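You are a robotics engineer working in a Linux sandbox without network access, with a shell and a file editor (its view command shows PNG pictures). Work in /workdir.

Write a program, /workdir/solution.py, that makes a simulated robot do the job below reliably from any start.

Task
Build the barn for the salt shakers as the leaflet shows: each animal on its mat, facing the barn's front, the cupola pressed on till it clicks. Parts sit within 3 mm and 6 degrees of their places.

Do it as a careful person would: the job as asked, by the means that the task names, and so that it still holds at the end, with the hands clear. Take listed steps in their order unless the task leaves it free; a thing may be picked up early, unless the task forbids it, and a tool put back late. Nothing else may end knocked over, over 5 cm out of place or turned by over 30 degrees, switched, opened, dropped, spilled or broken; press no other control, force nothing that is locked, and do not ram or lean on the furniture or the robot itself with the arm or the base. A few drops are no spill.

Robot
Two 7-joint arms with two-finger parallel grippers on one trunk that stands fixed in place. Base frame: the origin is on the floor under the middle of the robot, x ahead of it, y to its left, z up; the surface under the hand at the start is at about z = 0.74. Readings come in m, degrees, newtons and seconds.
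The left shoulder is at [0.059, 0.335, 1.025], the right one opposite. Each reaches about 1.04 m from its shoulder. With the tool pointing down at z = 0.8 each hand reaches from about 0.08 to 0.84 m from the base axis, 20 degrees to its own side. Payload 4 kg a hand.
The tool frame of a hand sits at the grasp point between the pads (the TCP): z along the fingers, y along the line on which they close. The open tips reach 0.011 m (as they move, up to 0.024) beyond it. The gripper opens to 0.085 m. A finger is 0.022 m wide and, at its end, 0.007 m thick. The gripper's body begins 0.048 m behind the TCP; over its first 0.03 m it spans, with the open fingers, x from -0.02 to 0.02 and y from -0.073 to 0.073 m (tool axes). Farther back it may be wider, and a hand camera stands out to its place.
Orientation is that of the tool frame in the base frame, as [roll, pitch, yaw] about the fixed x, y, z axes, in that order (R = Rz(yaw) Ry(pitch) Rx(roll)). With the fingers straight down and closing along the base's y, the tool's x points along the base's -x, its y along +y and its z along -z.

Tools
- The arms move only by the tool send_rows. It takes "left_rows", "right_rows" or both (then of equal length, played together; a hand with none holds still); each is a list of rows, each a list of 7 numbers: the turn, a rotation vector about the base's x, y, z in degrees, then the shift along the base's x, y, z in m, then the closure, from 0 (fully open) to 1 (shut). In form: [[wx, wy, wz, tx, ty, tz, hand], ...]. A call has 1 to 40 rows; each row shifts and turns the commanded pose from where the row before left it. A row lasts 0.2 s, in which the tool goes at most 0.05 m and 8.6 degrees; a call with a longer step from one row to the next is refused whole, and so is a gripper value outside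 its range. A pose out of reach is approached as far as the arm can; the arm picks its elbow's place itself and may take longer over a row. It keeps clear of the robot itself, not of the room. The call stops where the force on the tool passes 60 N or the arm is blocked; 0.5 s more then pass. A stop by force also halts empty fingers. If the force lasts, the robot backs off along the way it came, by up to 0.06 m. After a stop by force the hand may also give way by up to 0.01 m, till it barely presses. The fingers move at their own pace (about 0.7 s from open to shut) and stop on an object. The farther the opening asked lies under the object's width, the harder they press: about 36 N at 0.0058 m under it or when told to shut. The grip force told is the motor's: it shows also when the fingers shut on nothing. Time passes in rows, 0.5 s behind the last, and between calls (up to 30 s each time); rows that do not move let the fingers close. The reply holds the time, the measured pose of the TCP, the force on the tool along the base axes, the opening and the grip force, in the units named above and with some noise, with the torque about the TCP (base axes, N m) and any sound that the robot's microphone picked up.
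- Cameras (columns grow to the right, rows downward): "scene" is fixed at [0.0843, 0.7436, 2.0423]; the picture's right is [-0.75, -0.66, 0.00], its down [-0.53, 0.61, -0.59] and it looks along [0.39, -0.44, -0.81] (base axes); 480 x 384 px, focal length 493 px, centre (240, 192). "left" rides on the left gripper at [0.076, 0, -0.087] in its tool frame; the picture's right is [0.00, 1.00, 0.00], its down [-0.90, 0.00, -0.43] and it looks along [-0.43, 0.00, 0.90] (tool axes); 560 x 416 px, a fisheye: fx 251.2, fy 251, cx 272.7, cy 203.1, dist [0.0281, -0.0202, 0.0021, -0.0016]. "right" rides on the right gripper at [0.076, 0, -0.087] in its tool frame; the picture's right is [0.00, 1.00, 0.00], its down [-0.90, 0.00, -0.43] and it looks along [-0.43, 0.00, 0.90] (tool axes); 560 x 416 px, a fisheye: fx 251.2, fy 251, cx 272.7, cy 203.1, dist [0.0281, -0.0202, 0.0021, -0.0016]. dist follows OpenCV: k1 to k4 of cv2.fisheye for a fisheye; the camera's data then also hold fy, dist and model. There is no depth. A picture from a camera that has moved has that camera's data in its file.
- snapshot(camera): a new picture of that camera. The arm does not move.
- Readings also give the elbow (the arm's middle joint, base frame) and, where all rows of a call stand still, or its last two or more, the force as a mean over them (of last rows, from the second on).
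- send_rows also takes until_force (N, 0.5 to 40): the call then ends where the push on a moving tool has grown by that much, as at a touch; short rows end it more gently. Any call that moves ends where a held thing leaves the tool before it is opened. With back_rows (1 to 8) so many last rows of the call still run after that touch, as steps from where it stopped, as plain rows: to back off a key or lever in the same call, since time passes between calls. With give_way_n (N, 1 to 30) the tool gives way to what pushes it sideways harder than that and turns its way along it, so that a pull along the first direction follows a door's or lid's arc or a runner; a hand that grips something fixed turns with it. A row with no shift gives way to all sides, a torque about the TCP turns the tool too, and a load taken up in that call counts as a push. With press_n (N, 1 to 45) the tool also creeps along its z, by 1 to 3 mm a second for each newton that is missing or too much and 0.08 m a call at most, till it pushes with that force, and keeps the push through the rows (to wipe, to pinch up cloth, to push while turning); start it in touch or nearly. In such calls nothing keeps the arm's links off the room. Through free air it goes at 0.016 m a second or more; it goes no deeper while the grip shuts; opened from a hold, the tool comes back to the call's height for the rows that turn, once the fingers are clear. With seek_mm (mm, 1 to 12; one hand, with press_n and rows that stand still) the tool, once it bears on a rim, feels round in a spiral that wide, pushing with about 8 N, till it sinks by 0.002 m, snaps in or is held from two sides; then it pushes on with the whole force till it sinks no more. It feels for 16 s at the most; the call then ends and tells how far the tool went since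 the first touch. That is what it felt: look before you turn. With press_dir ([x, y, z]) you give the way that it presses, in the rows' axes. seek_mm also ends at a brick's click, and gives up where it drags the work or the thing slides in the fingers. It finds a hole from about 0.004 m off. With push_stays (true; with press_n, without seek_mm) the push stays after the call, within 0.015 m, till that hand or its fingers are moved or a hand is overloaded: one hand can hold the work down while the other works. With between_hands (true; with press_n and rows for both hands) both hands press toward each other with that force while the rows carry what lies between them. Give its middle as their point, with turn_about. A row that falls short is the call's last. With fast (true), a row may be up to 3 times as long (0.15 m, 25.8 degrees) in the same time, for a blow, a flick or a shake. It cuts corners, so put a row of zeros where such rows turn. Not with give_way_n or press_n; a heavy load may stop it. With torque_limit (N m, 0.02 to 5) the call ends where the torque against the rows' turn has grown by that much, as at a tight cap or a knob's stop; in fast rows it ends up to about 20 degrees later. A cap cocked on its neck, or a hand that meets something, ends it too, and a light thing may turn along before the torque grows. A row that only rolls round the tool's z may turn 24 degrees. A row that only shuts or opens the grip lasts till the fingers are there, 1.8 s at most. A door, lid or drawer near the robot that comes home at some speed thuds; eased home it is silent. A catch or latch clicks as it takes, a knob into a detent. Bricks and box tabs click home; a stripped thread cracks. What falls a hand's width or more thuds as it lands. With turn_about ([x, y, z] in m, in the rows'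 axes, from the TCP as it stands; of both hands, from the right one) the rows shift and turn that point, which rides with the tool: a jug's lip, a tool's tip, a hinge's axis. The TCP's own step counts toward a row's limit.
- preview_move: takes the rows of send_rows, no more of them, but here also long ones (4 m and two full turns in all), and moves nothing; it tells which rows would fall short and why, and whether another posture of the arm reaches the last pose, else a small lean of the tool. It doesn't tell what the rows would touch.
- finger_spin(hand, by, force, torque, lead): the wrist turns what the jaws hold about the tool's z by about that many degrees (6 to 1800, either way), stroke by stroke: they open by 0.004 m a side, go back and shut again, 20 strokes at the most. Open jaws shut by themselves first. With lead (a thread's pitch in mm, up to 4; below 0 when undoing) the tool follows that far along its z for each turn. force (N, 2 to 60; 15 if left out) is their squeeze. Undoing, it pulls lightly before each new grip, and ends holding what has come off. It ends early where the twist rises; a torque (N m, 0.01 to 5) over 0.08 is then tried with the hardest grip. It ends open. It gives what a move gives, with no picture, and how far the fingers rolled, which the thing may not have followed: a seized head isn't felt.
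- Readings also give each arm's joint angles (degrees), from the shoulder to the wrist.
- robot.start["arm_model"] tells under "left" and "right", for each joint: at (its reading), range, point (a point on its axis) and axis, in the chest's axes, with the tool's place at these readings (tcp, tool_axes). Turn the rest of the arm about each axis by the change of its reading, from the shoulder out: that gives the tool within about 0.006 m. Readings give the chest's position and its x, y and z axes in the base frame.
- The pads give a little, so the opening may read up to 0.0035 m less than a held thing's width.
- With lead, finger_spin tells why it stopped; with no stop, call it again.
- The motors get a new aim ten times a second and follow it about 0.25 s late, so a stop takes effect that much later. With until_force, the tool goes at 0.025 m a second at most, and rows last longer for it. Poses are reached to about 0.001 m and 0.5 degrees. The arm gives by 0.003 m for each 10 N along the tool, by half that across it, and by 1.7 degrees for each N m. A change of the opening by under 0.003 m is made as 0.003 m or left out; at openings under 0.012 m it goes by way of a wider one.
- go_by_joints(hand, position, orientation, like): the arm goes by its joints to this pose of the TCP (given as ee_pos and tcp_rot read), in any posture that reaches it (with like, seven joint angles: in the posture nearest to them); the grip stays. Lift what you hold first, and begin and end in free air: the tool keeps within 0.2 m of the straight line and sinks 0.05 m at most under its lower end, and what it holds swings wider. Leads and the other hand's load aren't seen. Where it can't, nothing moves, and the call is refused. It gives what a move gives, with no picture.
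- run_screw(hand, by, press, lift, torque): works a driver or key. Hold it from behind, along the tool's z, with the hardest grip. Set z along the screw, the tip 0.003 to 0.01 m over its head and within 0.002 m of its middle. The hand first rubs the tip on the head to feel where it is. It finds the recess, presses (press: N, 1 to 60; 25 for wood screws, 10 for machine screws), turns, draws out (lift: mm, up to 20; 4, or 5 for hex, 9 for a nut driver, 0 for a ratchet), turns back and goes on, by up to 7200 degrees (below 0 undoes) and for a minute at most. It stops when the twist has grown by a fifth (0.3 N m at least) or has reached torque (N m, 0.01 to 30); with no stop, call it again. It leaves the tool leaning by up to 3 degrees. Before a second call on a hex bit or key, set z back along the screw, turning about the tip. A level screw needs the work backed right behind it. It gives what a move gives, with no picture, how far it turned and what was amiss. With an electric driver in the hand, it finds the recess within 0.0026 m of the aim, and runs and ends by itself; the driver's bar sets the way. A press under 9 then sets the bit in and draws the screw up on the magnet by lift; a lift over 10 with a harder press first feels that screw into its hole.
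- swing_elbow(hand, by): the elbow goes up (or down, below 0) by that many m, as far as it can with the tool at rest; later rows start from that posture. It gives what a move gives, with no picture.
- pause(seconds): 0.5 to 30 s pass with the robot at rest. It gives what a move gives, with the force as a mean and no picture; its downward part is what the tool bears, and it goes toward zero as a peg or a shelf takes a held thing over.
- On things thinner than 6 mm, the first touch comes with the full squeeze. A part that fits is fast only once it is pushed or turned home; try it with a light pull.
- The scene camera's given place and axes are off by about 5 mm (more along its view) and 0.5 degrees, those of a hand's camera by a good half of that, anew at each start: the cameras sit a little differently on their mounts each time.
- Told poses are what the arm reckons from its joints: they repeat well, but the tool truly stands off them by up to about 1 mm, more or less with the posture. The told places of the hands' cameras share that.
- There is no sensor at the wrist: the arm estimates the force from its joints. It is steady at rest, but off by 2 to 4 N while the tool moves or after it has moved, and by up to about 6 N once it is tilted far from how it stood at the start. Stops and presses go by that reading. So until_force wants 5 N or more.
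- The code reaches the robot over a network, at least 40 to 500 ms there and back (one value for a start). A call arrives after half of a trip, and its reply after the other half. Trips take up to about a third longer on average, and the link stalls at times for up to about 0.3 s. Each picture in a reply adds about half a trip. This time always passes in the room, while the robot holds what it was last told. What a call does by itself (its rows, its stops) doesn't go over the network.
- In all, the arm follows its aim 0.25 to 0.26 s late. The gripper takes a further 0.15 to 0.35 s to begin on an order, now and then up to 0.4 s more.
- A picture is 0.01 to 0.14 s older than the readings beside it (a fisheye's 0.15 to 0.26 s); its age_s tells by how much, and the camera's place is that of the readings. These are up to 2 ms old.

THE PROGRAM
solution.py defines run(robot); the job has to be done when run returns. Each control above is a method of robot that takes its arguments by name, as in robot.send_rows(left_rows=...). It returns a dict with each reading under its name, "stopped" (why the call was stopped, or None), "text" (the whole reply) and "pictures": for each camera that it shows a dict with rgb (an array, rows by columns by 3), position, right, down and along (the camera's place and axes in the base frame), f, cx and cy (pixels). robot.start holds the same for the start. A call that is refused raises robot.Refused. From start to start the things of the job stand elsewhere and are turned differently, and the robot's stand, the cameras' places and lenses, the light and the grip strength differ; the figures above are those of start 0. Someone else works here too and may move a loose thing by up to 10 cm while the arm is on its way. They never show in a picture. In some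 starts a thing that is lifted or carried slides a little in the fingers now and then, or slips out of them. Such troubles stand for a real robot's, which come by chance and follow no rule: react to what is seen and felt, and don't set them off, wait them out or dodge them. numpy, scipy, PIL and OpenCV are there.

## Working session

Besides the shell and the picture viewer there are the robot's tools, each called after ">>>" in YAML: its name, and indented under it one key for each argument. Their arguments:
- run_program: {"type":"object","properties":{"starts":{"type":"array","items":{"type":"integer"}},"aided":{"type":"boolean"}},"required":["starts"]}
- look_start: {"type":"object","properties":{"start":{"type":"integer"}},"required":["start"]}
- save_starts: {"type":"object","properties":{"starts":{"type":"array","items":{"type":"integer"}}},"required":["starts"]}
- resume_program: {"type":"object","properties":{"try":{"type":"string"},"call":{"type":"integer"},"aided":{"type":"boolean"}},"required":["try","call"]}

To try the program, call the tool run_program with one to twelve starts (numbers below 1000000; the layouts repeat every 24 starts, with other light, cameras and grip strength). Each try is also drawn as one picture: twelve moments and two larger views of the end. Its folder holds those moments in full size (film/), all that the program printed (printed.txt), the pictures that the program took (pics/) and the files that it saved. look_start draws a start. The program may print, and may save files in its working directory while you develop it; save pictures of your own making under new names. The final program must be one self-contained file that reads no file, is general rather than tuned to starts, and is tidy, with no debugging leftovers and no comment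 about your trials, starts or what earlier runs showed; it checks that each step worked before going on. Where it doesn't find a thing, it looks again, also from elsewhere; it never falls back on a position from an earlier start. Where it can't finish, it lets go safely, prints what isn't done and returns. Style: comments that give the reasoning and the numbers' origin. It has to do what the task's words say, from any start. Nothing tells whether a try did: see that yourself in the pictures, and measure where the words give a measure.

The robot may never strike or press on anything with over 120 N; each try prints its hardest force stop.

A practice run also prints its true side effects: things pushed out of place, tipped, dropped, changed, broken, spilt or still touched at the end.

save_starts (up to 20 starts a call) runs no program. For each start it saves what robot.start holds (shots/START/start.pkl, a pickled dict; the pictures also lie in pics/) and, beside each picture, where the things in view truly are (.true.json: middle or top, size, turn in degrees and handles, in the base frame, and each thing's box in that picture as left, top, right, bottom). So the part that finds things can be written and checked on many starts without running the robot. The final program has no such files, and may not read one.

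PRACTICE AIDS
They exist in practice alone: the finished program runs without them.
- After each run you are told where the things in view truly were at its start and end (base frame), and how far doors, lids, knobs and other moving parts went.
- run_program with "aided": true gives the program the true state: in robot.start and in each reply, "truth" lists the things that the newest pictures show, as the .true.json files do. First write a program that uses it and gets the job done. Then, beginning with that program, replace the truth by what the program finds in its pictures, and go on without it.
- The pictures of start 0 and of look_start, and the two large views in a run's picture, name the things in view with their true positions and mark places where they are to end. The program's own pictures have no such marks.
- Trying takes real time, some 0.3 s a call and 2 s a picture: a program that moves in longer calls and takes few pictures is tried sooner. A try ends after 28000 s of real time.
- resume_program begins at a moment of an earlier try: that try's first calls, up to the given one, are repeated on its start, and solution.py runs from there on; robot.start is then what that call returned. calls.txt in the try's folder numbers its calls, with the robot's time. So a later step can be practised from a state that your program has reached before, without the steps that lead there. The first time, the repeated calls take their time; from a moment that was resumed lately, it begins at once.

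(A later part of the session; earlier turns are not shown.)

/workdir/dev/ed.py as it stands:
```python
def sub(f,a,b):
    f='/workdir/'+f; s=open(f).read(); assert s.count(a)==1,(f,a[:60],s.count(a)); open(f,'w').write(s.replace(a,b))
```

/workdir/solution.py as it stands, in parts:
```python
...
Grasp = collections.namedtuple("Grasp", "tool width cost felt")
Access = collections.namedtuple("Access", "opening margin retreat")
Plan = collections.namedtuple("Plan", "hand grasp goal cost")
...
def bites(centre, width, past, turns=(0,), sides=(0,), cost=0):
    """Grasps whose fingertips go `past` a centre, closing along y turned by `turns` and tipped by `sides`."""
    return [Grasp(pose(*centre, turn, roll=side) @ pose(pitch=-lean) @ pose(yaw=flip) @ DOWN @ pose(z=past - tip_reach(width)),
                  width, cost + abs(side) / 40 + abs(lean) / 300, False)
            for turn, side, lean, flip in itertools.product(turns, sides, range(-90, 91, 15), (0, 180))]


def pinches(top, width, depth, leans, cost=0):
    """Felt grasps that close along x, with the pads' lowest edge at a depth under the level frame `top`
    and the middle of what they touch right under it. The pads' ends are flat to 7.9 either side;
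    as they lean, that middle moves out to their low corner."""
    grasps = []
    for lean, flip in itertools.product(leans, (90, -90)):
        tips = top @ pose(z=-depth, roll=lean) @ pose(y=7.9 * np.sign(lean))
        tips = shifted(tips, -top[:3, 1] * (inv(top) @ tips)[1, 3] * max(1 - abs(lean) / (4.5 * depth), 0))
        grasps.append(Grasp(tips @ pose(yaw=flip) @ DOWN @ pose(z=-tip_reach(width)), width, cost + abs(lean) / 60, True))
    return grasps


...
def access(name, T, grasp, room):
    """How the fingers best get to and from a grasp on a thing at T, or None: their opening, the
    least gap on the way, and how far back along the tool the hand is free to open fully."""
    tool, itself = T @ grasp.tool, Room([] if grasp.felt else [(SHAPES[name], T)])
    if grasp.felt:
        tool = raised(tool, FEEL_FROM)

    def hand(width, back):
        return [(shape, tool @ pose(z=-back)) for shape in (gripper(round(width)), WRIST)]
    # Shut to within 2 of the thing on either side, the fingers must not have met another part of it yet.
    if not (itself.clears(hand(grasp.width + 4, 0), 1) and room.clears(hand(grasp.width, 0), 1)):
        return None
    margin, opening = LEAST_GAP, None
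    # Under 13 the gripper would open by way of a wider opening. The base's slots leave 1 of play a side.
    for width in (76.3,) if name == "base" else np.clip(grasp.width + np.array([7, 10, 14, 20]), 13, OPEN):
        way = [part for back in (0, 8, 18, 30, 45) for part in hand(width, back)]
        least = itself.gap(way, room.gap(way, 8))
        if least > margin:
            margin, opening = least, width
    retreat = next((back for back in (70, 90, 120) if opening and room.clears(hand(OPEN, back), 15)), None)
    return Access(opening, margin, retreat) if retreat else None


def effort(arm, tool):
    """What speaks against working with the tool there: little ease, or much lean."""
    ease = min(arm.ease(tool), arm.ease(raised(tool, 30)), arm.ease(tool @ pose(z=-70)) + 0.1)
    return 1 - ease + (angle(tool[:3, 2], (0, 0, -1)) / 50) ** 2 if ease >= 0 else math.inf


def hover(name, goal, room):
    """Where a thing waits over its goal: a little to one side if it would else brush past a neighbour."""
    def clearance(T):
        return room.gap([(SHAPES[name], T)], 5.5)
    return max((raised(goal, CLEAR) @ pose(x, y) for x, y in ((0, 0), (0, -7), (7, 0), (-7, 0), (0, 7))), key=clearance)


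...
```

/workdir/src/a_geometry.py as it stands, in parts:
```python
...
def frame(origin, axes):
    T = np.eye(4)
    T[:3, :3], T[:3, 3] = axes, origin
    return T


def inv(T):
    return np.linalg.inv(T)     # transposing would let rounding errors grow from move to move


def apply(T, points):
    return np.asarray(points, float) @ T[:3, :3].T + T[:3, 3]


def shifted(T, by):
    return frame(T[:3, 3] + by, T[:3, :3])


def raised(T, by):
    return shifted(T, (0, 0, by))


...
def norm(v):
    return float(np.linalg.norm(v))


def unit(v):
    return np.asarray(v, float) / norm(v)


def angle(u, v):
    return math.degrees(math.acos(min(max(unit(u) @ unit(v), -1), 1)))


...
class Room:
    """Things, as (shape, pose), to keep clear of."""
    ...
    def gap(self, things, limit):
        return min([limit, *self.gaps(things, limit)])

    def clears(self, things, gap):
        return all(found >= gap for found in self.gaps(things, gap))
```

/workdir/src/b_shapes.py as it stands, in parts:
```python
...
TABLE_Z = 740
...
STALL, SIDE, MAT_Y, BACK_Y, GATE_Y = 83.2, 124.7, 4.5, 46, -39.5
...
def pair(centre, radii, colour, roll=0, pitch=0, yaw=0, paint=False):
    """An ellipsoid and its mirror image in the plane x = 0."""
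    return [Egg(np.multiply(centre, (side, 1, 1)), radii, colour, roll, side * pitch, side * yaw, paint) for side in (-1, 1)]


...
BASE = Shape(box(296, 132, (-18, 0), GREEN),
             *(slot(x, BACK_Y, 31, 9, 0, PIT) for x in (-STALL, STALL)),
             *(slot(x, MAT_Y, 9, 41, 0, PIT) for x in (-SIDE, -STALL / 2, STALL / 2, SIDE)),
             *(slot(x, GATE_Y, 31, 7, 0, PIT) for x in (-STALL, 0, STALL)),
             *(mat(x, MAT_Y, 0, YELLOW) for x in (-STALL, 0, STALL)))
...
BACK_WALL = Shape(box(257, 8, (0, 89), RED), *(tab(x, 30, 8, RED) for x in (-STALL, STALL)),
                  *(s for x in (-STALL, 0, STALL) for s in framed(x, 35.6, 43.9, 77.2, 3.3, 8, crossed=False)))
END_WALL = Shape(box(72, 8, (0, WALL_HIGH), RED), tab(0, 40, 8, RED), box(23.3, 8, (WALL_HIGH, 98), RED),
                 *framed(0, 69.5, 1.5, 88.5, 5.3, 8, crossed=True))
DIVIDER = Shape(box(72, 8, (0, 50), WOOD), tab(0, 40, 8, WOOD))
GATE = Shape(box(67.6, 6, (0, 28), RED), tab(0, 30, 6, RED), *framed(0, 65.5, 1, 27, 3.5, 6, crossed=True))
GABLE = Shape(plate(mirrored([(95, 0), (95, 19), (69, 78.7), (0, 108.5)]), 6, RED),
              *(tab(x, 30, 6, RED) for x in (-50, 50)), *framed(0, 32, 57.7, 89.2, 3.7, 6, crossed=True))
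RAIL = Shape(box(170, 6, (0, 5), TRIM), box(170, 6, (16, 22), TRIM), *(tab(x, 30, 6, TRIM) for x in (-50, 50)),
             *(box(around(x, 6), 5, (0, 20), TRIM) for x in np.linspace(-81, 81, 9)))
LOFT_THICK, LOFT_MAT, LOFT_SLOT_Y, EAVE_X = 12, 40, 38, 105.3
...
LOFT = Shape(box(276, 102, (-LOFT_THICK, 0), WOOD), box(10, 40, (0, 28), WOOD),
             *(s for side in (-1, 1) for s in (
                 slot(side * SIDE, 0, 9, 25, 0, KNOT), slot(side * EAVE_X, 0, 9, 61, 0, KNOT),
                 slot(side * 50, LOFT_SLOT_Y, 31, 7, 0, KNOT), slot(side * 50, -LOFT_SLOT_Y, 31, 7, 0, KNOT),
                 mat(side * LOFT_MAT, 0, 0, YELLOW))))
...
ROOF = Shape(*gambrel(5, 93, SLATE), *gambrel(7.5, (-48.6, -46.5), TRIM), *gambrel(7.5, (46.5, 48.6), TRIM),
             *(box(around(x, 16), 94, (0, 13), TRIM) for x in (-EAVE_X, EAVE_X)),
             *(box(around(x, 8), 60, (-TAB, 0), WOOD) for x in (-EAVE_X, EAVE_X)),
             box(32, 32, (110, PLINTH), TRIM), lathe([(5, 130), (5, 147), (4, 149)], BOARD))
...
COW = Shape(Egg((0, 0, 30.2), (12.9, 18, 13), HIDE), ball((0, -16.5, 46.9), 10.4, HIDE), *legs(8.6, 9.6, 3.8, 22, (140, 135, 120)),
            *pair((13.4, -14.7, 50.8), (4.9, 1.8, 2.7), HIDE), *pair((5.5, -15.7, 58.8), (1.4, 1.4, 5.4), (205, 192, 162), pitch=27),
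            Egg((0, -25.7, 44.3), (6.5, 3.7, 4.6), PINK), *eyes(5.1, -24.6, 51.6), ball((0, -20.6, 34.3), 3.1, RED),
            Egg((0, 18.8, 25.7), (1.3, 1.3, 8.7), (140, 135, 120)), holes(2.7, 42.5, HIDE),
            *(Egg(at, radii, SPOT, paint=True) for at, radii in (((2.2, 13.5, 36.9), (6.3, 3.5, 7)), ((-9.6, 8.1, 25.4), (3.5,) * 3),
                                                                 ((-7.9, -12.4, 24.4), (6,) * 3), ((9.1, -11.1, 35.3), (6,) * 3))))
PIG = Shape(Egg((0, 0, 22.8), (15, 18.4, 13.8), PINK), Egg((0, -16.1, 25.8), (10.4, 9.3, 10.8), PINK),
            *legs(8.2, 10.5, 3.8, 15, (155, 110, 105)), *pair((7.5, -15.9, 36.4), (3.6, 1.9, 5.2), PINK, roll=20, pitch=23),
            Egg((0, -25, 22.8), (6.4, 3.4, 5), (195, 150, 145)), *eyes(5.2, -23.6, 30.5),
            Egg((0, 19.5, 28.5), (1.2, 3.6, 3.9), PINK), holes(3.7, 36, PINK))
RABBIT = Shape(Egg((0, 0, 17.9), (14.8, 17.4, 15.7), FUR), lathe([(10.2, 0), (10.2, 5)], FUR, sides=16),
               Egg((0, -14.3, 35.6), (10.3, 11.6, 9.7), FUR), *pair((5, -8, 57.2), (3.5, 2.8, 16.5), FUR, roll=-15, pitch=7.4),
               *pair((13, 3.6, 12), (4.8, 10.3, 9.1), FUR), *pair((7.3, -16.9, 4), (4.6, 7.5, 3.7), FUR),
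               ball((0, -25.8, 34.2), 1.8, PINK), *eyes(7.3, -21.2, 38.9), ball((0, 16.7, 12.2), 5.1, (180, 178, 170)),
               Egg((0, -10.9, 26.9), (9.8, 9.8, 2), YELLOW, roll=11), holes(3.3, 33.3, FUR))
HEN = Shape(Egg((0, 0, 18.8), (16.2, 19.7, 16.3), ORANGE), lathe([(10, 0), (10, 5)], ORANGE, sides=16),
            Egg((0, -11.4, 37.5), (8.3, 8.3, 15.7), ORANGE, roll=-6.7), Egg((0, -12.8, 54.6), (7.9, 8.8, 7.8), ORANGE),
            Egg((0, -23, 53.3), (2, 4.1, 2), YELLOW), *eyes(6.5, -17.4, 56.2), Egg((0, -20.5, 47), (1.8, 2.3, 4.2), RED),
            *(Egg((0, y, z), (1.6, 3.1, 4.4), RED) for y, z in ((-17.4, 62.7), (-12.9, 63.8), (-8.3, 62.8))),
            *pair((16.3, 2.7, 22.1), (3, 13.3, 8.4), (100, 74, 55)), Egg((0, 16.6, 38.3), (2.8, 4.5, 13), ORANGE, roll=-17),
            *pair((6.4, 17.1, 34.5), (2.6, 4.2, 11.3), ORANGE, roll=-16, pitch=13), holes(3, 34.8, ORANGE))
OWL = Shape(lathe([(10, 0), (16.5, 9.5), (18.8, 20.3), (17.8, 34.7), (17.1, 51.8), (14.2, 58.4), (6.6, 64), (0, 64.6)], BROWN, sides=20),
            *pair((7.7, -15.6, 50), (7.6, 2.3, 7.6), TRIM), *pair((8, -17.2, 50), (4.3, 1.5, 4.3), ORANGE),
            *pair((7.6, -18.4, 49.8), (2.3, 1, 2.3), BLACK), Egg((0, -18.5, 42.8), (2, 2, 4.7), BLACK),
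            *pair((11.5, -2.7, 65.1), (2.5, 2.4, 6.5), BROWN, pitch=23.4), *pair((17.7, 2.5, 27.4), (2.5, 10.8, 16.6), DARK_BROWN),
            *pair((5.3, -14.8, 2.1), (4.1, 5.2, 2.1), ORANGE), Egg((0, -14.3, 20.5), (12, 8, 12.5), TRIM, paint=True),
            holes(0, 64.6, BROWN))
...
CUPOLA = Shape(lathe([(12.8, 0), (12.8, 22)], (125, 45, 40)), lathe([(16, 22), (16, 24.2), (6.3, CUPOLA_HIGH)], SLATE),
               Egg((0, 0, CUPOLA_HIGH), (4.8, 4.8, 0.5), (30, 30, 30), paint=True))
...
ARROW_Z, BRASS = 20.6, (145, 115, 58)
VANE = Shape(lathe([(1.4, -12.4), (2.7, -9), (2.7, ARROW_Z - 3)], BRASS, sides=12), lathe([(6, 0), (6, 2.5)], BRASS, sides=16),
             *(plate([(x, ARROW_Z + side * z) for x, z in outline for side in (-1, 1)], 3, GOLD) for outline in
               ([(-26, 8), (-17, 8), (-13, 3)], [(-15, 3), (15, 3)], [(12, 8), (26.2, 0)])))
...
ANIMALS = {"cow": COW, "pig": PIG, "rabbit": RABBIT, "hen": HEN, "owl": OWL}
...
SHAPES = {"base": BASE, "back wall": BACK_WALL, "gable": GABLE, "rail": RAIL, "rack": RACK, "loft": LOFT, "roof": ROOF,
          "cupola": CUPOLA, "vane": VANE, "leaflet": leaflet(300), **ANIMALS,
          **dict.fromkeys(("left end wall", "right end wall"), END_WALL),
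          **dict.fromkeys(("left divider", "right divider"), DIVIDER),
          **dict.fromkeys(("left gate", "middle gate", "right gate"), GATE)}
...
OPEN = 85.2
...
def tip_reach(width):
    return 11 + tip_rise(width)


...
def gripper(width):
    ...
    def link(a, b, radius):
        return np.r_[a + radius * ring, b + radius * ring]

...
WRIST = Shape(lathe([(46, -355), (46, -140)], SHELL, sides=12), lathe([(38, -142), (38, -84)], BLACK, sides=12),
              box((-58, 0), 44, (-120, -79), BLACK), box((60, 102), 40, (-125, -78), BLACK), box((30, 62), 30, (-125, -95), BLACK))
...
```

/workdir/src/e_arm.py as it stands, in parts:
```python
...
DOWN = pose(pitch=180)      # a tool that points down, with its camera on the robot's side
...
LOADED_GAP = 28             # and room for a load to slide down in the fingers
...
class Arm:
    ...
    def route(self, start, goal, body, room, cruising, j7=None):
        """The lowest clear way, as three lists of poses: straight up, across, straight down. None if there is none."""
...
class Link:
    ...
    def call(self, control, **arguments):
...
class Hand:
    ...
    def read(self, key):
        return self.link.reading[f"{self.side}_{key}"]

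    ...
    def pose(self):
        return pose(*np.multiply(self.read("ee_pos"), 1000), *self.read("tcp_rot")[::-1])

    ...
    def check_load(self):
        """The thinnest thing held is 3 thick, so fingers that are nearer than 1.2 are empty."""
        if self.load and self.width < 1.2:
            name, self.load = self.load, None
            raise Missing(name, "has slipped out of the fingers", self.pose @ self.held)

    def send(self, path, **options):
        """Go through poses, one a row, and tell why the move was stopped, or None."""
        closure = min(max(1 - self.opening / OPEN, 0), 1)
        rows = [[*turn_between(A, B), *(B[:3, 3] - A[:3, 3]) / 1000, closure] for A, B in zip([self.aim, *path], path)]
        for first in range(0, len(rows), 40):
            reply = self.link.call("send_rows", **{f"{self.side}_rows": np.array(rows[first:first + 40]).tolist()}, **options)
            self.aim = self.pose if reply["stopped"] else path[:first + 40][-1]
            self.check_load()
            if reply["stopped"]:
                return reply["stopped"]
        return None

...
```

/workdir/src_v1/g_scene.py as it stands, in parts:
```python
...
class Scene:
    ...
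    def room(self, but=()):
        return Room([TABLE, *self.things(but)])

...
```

```bash
cd /workdir && cat > t.py <<'EOF'
exec(open('dev/ed.py').read())
E='src/e_arm.py'
sub(E,'''            self.check_load()
            if reply["stopped"]:
''','''            if "left the tool" in (reply["stopped"] or ""):
                self.link.call("pause", seconds=1)      # the fingers take 0.7 s to shut
            self.check_load()
            if reply["stopped"]:
''')
EOF
python t.py
cat > src/f_grasps.py <<'EOF'


# ----------------------------------------------------------------------------
# Grasps, in each thing's own frame.
# ----------------------------------------------------------------------------

FEEL_FROM = 8       # a felt grasp is approached to this height, and from there straight down


class Grasp(collections.namedtuple("Grasp", "tool width cost up")):
    """The tool's pose with the fingers shut on a width. A felt grasp takes a thing by so little
    that its depth is found by touch; `up` is the way out of it, and None for other grasps."""

    @property
    def felt(self):
        return self.up is not None

    def ready(self, rise=FEEL_FROM):
        return shifted(self.tool, rise * self.up) if self.felt else self.tool


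FROM_ABOVE, ALL_ROUND = range(-90, 91, 15), range(-180, 180, 20)


def bites(centre, width, past, turns=(0,), sides=(0,), leans=FROM_ABOVE, cost=0):
    """Grasps whose fingertips go `past` a centre, closing along y turned by `turns` and tipped by `sides`."""
    return [Grasp(pose(*centre, turn, roll=side) @ pose(pitch=-lean) @ pose(yaw=flip) @ DOWN @ pose(z=past - tip_reach(width)),
                  width, cost + abs(side) / 40 + abs(lean) / 300, None)
            for turn, side, lean, flip in itertools.product(turns, sides, leans, (0, 180))]


def pinches(top, width, depth, leans, cost=0):
    """Felt grasps that close along x, with the pads' lowest edge at a depth under the level frame `top`
    and the middle of what they touch right under it. The pads' ends are flat to 7.9 either side;
    as they lean, that middle moves out to their low corner."""
    grasps = []
    for lean, flip in itertools.product(leans, (90, -90)):
        tips = top @ pose(z=-depth, roll=lean) @ pose(y=7.9 * np.sign(lean))
        tips = shifted(tips, -top[:3, 1] * (inv(top) @ tips)[1, 3] * max(1 - abs(lean) / (4.5 * depth), 0))
        grasps.append(Grasp(tips @ pose(yaw=flip) @ DOWN @ pose(z=-tip_reach(width)), width, cost + abs(lean) / 60, top[:3, 2]))
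    return grasps


def plate_bites(offsets, heights, thickness):
    """Bites on a plate's faces, with the fingertips down to one of some heights: the first is the firmest."""
    return [grasp for x in offsets for rank, z in enumerate(heights)
            for grasp in bites((x, 0, z + 7), thickness, 7, cost=abs(x) / 100 + 0.3 * rank)]


def collar_pinches(roll):
    """The lying vane's collar is 6.2 over the table. Pads that keep to the stem's side of it leave the arrow free."""
    return (pinches(pose(z=-3, roll=-roll), 12, 6.4, (-8, 0, 8))
            + pinches(pose(z=1, roll=-roll), 12, 5.8, (-32, -20, 20, 32), cost=0.3))


VANE_ROLL = 100         # it lies on its collar and the edge of its arrow
GRASPS = {
    # The base has nothing to hold but the 74.2 between two slots; the fingers go 6.4 into them.
    BASE: [grasp for x in (0, -STALL, STALL) for grasp in
           pinches(pose(x), 74.2, 6.3, range(-36, 37, 6), cost=1.5 * abs(x) / STALL)],
    BACK_WALL: plate_bites((0, -30, 30, -60, 60, -90, 90), (56, 68), 8),
    END_WALL: plate_bites((0, -18, 18), (62, 72), 8),
    DIVIDER: plate_bites((0, -14, 14), (22, 35), 8),
    GATE: plate_bites((0, -19, 19, -23, 23), (6, 17), 6) + [g for y in (-4, -7) for g in bites((0, y, 15), 67.6, 9, turns=(90,))],
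    GABLE: plate_bites((0,), (72, 82), 6),
    RAIL: plate_bites((0, -12, 12, -16, 16, -68, 68), (3, 9), 6),
    LOFT: bites((0, 0, 13), 10, 10, turns=(90,)) + bites((0, 0, 16), 10, 8, turns=(90,), cost=0.3)
    + bites((0, 0, 16), 40, 8, cost=0.9),
    ROOF: bites((0, 0, 130), 32, 10, turns=(90,)) + bites((0, 0, 133), 32, 7, turns=(0, 90), cost=0.2)
    + bites((0, 0, 135), 32, 5, turns=(0, 90), cost=0.5),
    # The knuckles stand 32 proud of the pads and the walls only 37 from a mat's middle: outer animals go by the head.
    COW: bites((0, 5, 30.2), 29.5, 12, turns=(90,)) + bites((0, -17.9, 46.4), 23.7, 5, sides=(18,))
    + bites((0, -17.9, 46.4), 23.7, 9, sides=(18,), cost=-0.2),
    PIG: bites((0, 2, 22.8), 30, 15, turns=(90,)) + bites((0, 2, 22.8), 30, 7, turns=(90,), cost=0.3),
    RABBIT: bites((0, -5.7, 66), 19.6, 15, turns=(90,)) + bites((0, -5.7, 66), 19.6, 7, turns=(90,), cost=0.3)
    + bites((0, -7.5, 59), 5.8, 8, sides=(-15,), cost=0.8),
    HEN: bites((0, -12.8, 54.6), 15.8, 15, turns=(90,)) + bites((0, -12.8, 54.6), 15.8, 7, turns=(90,), cost=0.3),
    OWL: bites((0, 2.5, 27.4), 40.4, 13, turns=(90,)) + bites((0, 2.5, 27.4), 40.4, 5, turns=(90,), cost=0.3)
    + bites((0, 0, 50), 34.7, 3, turns=(90, 60, 120), cost=0.8),
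    CUPOLA: bites((0, 0, 23), 32, 16, turns=range(0, 180, 30)),
    # Lying, the vane is taken by its collar; standing, by the faces of its arrow.
    VANE: collar_pinches(VANE_ROLL) + bites((-15, 0, ARROW_Z), 3, 8) + bites((-19, 0, ARROW_Z), 3, 6, cost=0.2)
    + bites((17, 0, ARROW_Z), 3, 7, cost=0.5),
}


def edge_pinches(spots, thickness):
    """A plate that lies flat is taken by two opposite edges, at spots (x, z, width, turn from the plate's x)."""
    return [grasp for (x, z, width, turn), side in itertools.product(spots, (1, -1)) for grasp in
            pinches(pose(x, side * thickness / 2, z, roll=-90 * side) @ pose(yaw=turn), width, thickness, (-20, 0, 20))]


def rim_bites(spots, thickness):
    """A plate that leans on something is taken by whichever edge stands free, at spots (x, z)."""
    return [grasp for x, z in spots for grasp in bites((x, 0, z), thickness, 6, leans=ALL_ROUND, cost=0.5)]


def clasps(shape, centre):
    """Bites from all sides on a rounded thing, wherever the pads meet it at nearly opposite points."""
    grasps, skin = [], shape.skin(2.5)
    for bite in bites(centre, OPEN, 6, range(0, 180, 45), range(-60, 91, 30), ALL_ROUND):
        tips = bite.tool @ pose(z=tip_reach(OPEN))
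        points = apply(inv(tips), skin)
        points = points[(np.abs(points[:, 0]) < 11) & (points[:, 2] < 0)]
        low, high = points[:, 1].min(), points[:, 1].max()
        a, b = points[points[:, 1] < low + 1].mean(0), points[points[:, 1] > high - 1].mean(0)
        askew, width = angle(b - a, (0, 1, 0)), high - low
        # Within 15 degrees the pads hold even if their friction is only 0.3.
        if askew < 15 and width < 72 and max(a[2], b[2]) < -2:
            grasps.append(Grasp(tips @ pose(y=(low + high) / 2, z=-tip_reach(width)), width, 0.5 + askew / 15, None))
    return grasps


@functools.lru_cache(maxsize=None)
def spare_grasps(shape):
    """More grasps, for a thing that has fallen. Plates wider than the hand have only their tabs to pinch."""
    if shape in (*ANIMALS.values(), CUPOLA):
        return clasps(shape, shape.skin(2.5).mean(0))
    return {
        BACK_WALL: edge_pinches([(x, -13, 30, 0) for x in (-STALL, STALL)], 8)
        + rim_bites([(-116, 45), (116, 45), (0, 12), (0, 77)], 8),
        END_WALL: edge_pinches([(0, z, 72, 0) for z in (30, 45)], 8) + rim_bites([(-24, 45), (24, 45), (0, 4)], 8),
        DIVIDER: edge_pinches([(0, z, 72, 0) for z in (12, 25)], 8) + rim_bites([(-24, 25), (24, 25), (0, 4)], 8),
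        GATE: edge_pinches([(0, 12, 67.6, 0), (-27, 14, 28, 90), (27, 14, 28, 90)], 6) + rim_bites([(-22, 14), (22, 14), (0, 2)], 6),
        GABLE: edge_pinches([(x, -13, 30, 0) for x in (-50, 50)], 6) + rim_bites([(-70, 35), (70, 35), (0, 12)], 6),
        RAIL: edge_pinches([(x, 11, 22, 90) for x in (0, -77, 77)], 6) + rim_bites([(-73, 11), (73, 11), (0, 8)], 6),
        LOFT: [grasp for x, y in ((-126, 0), (126, 0), (0, -39), (0, 39)) for grasp in
               bites((x, y, -6), LOFT_THICK, 6, sides=(90,), leans=ALL_ROUND, cost=-1.5)],
        ROOF: [grasp for x in (-EAVE_X, EAVE_X) for y in (-36, 0, 36) for grasp in
               bites((x, y, 6), 16, 3, turns=(90,), leans=ALL_ROUND, cost=0.5)],
        VANE: collar_pinches(-VANE_ROLL) + rim_bites([(-20, ARROW_Z), (18, ARROW_Z)], 3),
    }.get(shape, [])


# ----------------------------------------------------------------------------
# The choice of hand and grasp.
# ----------------------------------------------------------------------------

Access = collections.namedtuple("Access", "opening margin retreat")
# A hand's share of a carry: it takes the thing to the goal with this index, or to a meeting, where it hands it over.
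Plan = collections.namedtuple("Plan", "cost hand grasp goal meeting then", defaults=(None, None))

CLEAR = 16          # lifted by this, a part's tabs (10) are well out of their slots
HOVER = 26          # and from this height they still clear them after a slide in the fingers
LEAST_GAP = 1.5     # three times what a close look errs by


def bare_hand(tool, width):
    return [(gripper(round(width)), tool), (WRIST, tool)]


def access(name, T, grasp, room):
    """How the fingers best get to and from a grasp on a thing at T, or None: their opening, the
    least gap on the way, and how far back along the tool the hand is free to open fully."""
    tool, itself = T @ grasp.ready(), Room([] if name == "base" else [(SHAPES[name], T)])

    def hand(width, back):
        return bare_hand(tool @ pose(z=-back), width)
    # Shut to within 2 of the thing on either side, the fingers must not have met another part of it yet.
    if not (itself.clears(hand(grasp.width + 4, 0), 1) and room.clears(hand(grasp.width, 0), 1)):
        return None
    margin, opening = LEAST_GAP, None
    # Under 13 the gripper would open by way of a wider opening. The base's slots leave 1 of play a side.
    for width in (76.3,) if name == "base" else np.clip(grasp.width + np.array([7, 10, 14, 20]), 13, OPEN):
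        way = [part for back in (0, 8, 18, 30, 45) for part in hand(width, back)]
        least = itself.gap(way, room.gap(way, 8))
        if least > margin:
            margin, opening = least, width
    retreat = next((back for back in (70, 90, 120) if opening and room.clears(hand(OPEN, back), 15)), None)
    return Access(opening, margin, retreat) if retreat else None


def tightness(way):
    return (max(7 - way.margin, 0) / 4) ** 2 if way else math.inf


def effort(arm, tool):
    """What speaks against working with the tool there: little ease, or much lean."""
    lean = angle(tool[:3, 2], (0, 0, -1))
    if lean > 70 or arm.ease(tool) < 0:
        return math.inf
    ease = min(arm.ease(tool), arm.ease(raised(tool, 30)), arm.ease(tool @ pose(z=-70)) + 0.1)
    return 1 - ease + (lean / 50) ** 2 if ease >= 0 else math.inf


def hover(name, goal, room):
    """Where a thing waits over its goal: a little to one side if it would else brush past a neighbour."""
    def clearance(T):
        return room.gap([(SHAPES[name], T)], 5.5)
    return max((raised(goal, HOVER) @ pose(x, y) for x, y in ((0, 0), (0, -7), (7, 0), (-7, 0), (0, 7))), key=clearance)


class Carry:
    """The ways to carry a thing from its start to one of some goals."""

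    def __init__(self, hands, name, start, goals, room, grasps=None):
        self.hands, self.name, self.start, self.goals, self.room = hands, name, start, goals, room
        self.grasps = grasps or GRASPS[SHAPES[name]]
        self.tightness = functools.lru_cache(maxsize=None)(
            lambda index, number: tightness(access(name, start if number is None else goals[number], self.grasps[index], room)))

    def takings(self):
        """(cost, grasp's index, hand) wherever a hand reaches a grasp at the start."""
        for (index, grasp), hand in itertools.product(enumerate(self.grasps), self.hands):
            tool = self.start @ grasp.tool
            cost = grasp.cost + effort(hand.arm, tool)
            if cost < math.inf:
                # Stretched farther than 815, an arm may be blocked when it tries to raise the base's 5 N.
                yield cost + 4 * (self.name == "base" and norm((tool[:3, 3] - hand.arm.shoulder)[:2]) > 815), index, hand

    def passable(self, hand, grasp, start, end):
        body = functools.partial(hand.body, width=grasp.width, load=(SHAPES[self.name], inv(grasp.tool)))
        return hand.arm.route(start @ grasp.tool, end @ grasp.tool, body, self.room, LOADED_GAP) is not None

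    def direct(self):
        """The best plan for one hand, or None."""
        options = [(cost + effort(hand.arm, goal @ self.grasps[index].tool), index, number, hand)
                   for cost, index, hand in self.takings() for number, goal in enumerate(self.goals)]
        best, plan = math.inf, None
        for cost, index, number, hand in sorted(options, key=lambda option: option[0]):
            if cost >= best:
                break
            cost += self.tightness(index, None)
            if cost < best and cost + self.tightness(index, number) < best and self.passable(
                    hand, self.grasps[index], raised(self.start, CLEAR), hover(self.name, self.goals[number], self.room)):
                best = cost + self.tightness(index, number)
                plan = Plan(best, hand, self.grasps[index], number)
        return plan

    def relayed(self, spots):
        """A plan in which one hand picks the thing up and the other takes it over above one of some spots, or None."""
        puttings = [(grasp.cost + effort(hand.arm, goal @ grasp.tool), index, number, hand)
                    for index, grasp in enumerate(self.grasps) if not grasp.felt
                    for number, goal in enumerate(self.goals) for hand in self.hands]

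        def best(options, tight):
            reached = sorted((option for option in options if option[0] < math.inf), key=lambda option: option[0])
            rated = ((option[0] + tight(*option[1:-1]), *option[1:]) for option in reached[:400])
            return list(itertools.islice((option for option in rated if option[0] < math.inf), 80))
        pairs = []
        for (taking, first, giver), (putting, second, number, taker) in itertools.product(
                best(self.takings(), lambda index: self.tightness(index, None)), best(puttings, self.tightness)):
            # The wrists need some 65 degrees between them; beyond 125 the tools would have to lean too far.
            spread = angle(self.grasps[first].tool[:3, 2], self.grasps[second].tool[:3, 2])
            if giver is not taker and 65 < spread < 125:
                pairs.append((taking + putting + (spread / 70) ** 2, first, second, number, giver, taker))
        crowding = functools.lru_cache(maxsize=None)(lambda i, j: self.crowding(self.grasps[i], self.grasps[j]))
        roomy = ((cost + crowding(first, second), first, second, *rest)
                 for cost, first, second, *rest in sorted(pairs, key=lambda pair: pair[0])[:600])
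        roomy = itertools.islice((pair for pair in roomy if pair[0] < math.inf), 40)
        for cost, first, second, number, giver, taker in sorted(roomy, key=lambda pair: pair[0]):
            plan = Plan(cost, giver, self.grasps[first], number, None, Plan(cost, taker, self.grasps[second], number))
            meeting = self.meeting(plan, spots)
            if meeting is not None:
                return plan._replace(meeting=meeting)
        return None

    def crowding(self, given, taken):
        """What speaks against both hands holding the thing at once: one has to get in, and the other out."""
        cost = tightness(access(self.name, np.eye(4), taken, Room(bare_hand(given.tool, given.width))))
        if cost == math.inf:
            return cost
        return cost + tightness(access(self.name, np.eye(4), given._replace(up=None), Room(bare_hand(taken.tool, taken.width))))

    def meeting(self, plan, spots):
        """The thing's pose for a handover: low over free table, with each hand coming down from its own side."""
        shares, shape = (plan, plan.then), SHAPES[self.name]
        a, b = (share.grasp.tool[:3, 2] for share in shares)
        up, leftward = -unit(a + b), plan.hand.arm.sign * unit(b - a)
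        square = inv(frame(shape.middle, np.c_[np.cross(leftward, up), leftward, up]))
        options = []
        for yaw, pitch, roll in itertools.product((0, -30, 30, -60, 60), (0, -25), (0, -20, 20)):
            turned = pose(yaw=yaw, pitch=pitch, roll=roll) @ square
            lowest = TABLE_Z - apply(turned, shape.corners)[:, 2].min()
            for (crowded, x, y), high in itertools.product(spots, (70, 140, 230)):
                T = shifted(turned, (x, y, lowest + high))
                cost = crowded / 2 + high / 150 + effort(plan.hand.arm, T @ plan.grasp.tool)
                if cost < math.inf:
                    options.append((cost + effort(plan.then.hand.arm, T @ plan.then.grasp.tool), len(options), T))
        for _, _, T in sorted(option for option in options if option[0] < math.inf)[:150]:
            there, back = ([share.hand.body(T @ share.grasp.tool @ pose(z=-by), OPEN) for share in shares] for by in (0, 70))
            if (self.room.clears([(shape, T), *there[0], *there[1], *back[0], *back[1]], LOADED_GAP)
                    and Room(there[0][2:]).clears(there[1], 40) and Room(there[1][2:]).clears(there[0], 40)
                    and self.passable(plan.hand, plan.grasp, raised(self.start, CLEAR), T)
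                    and self.passable(plan.then.hand, plan.then.grasp, T, hover(self.name, self.goals[plan.goal], self.room))):
                return T
        return None
EOF
```

```text
(no output)
```

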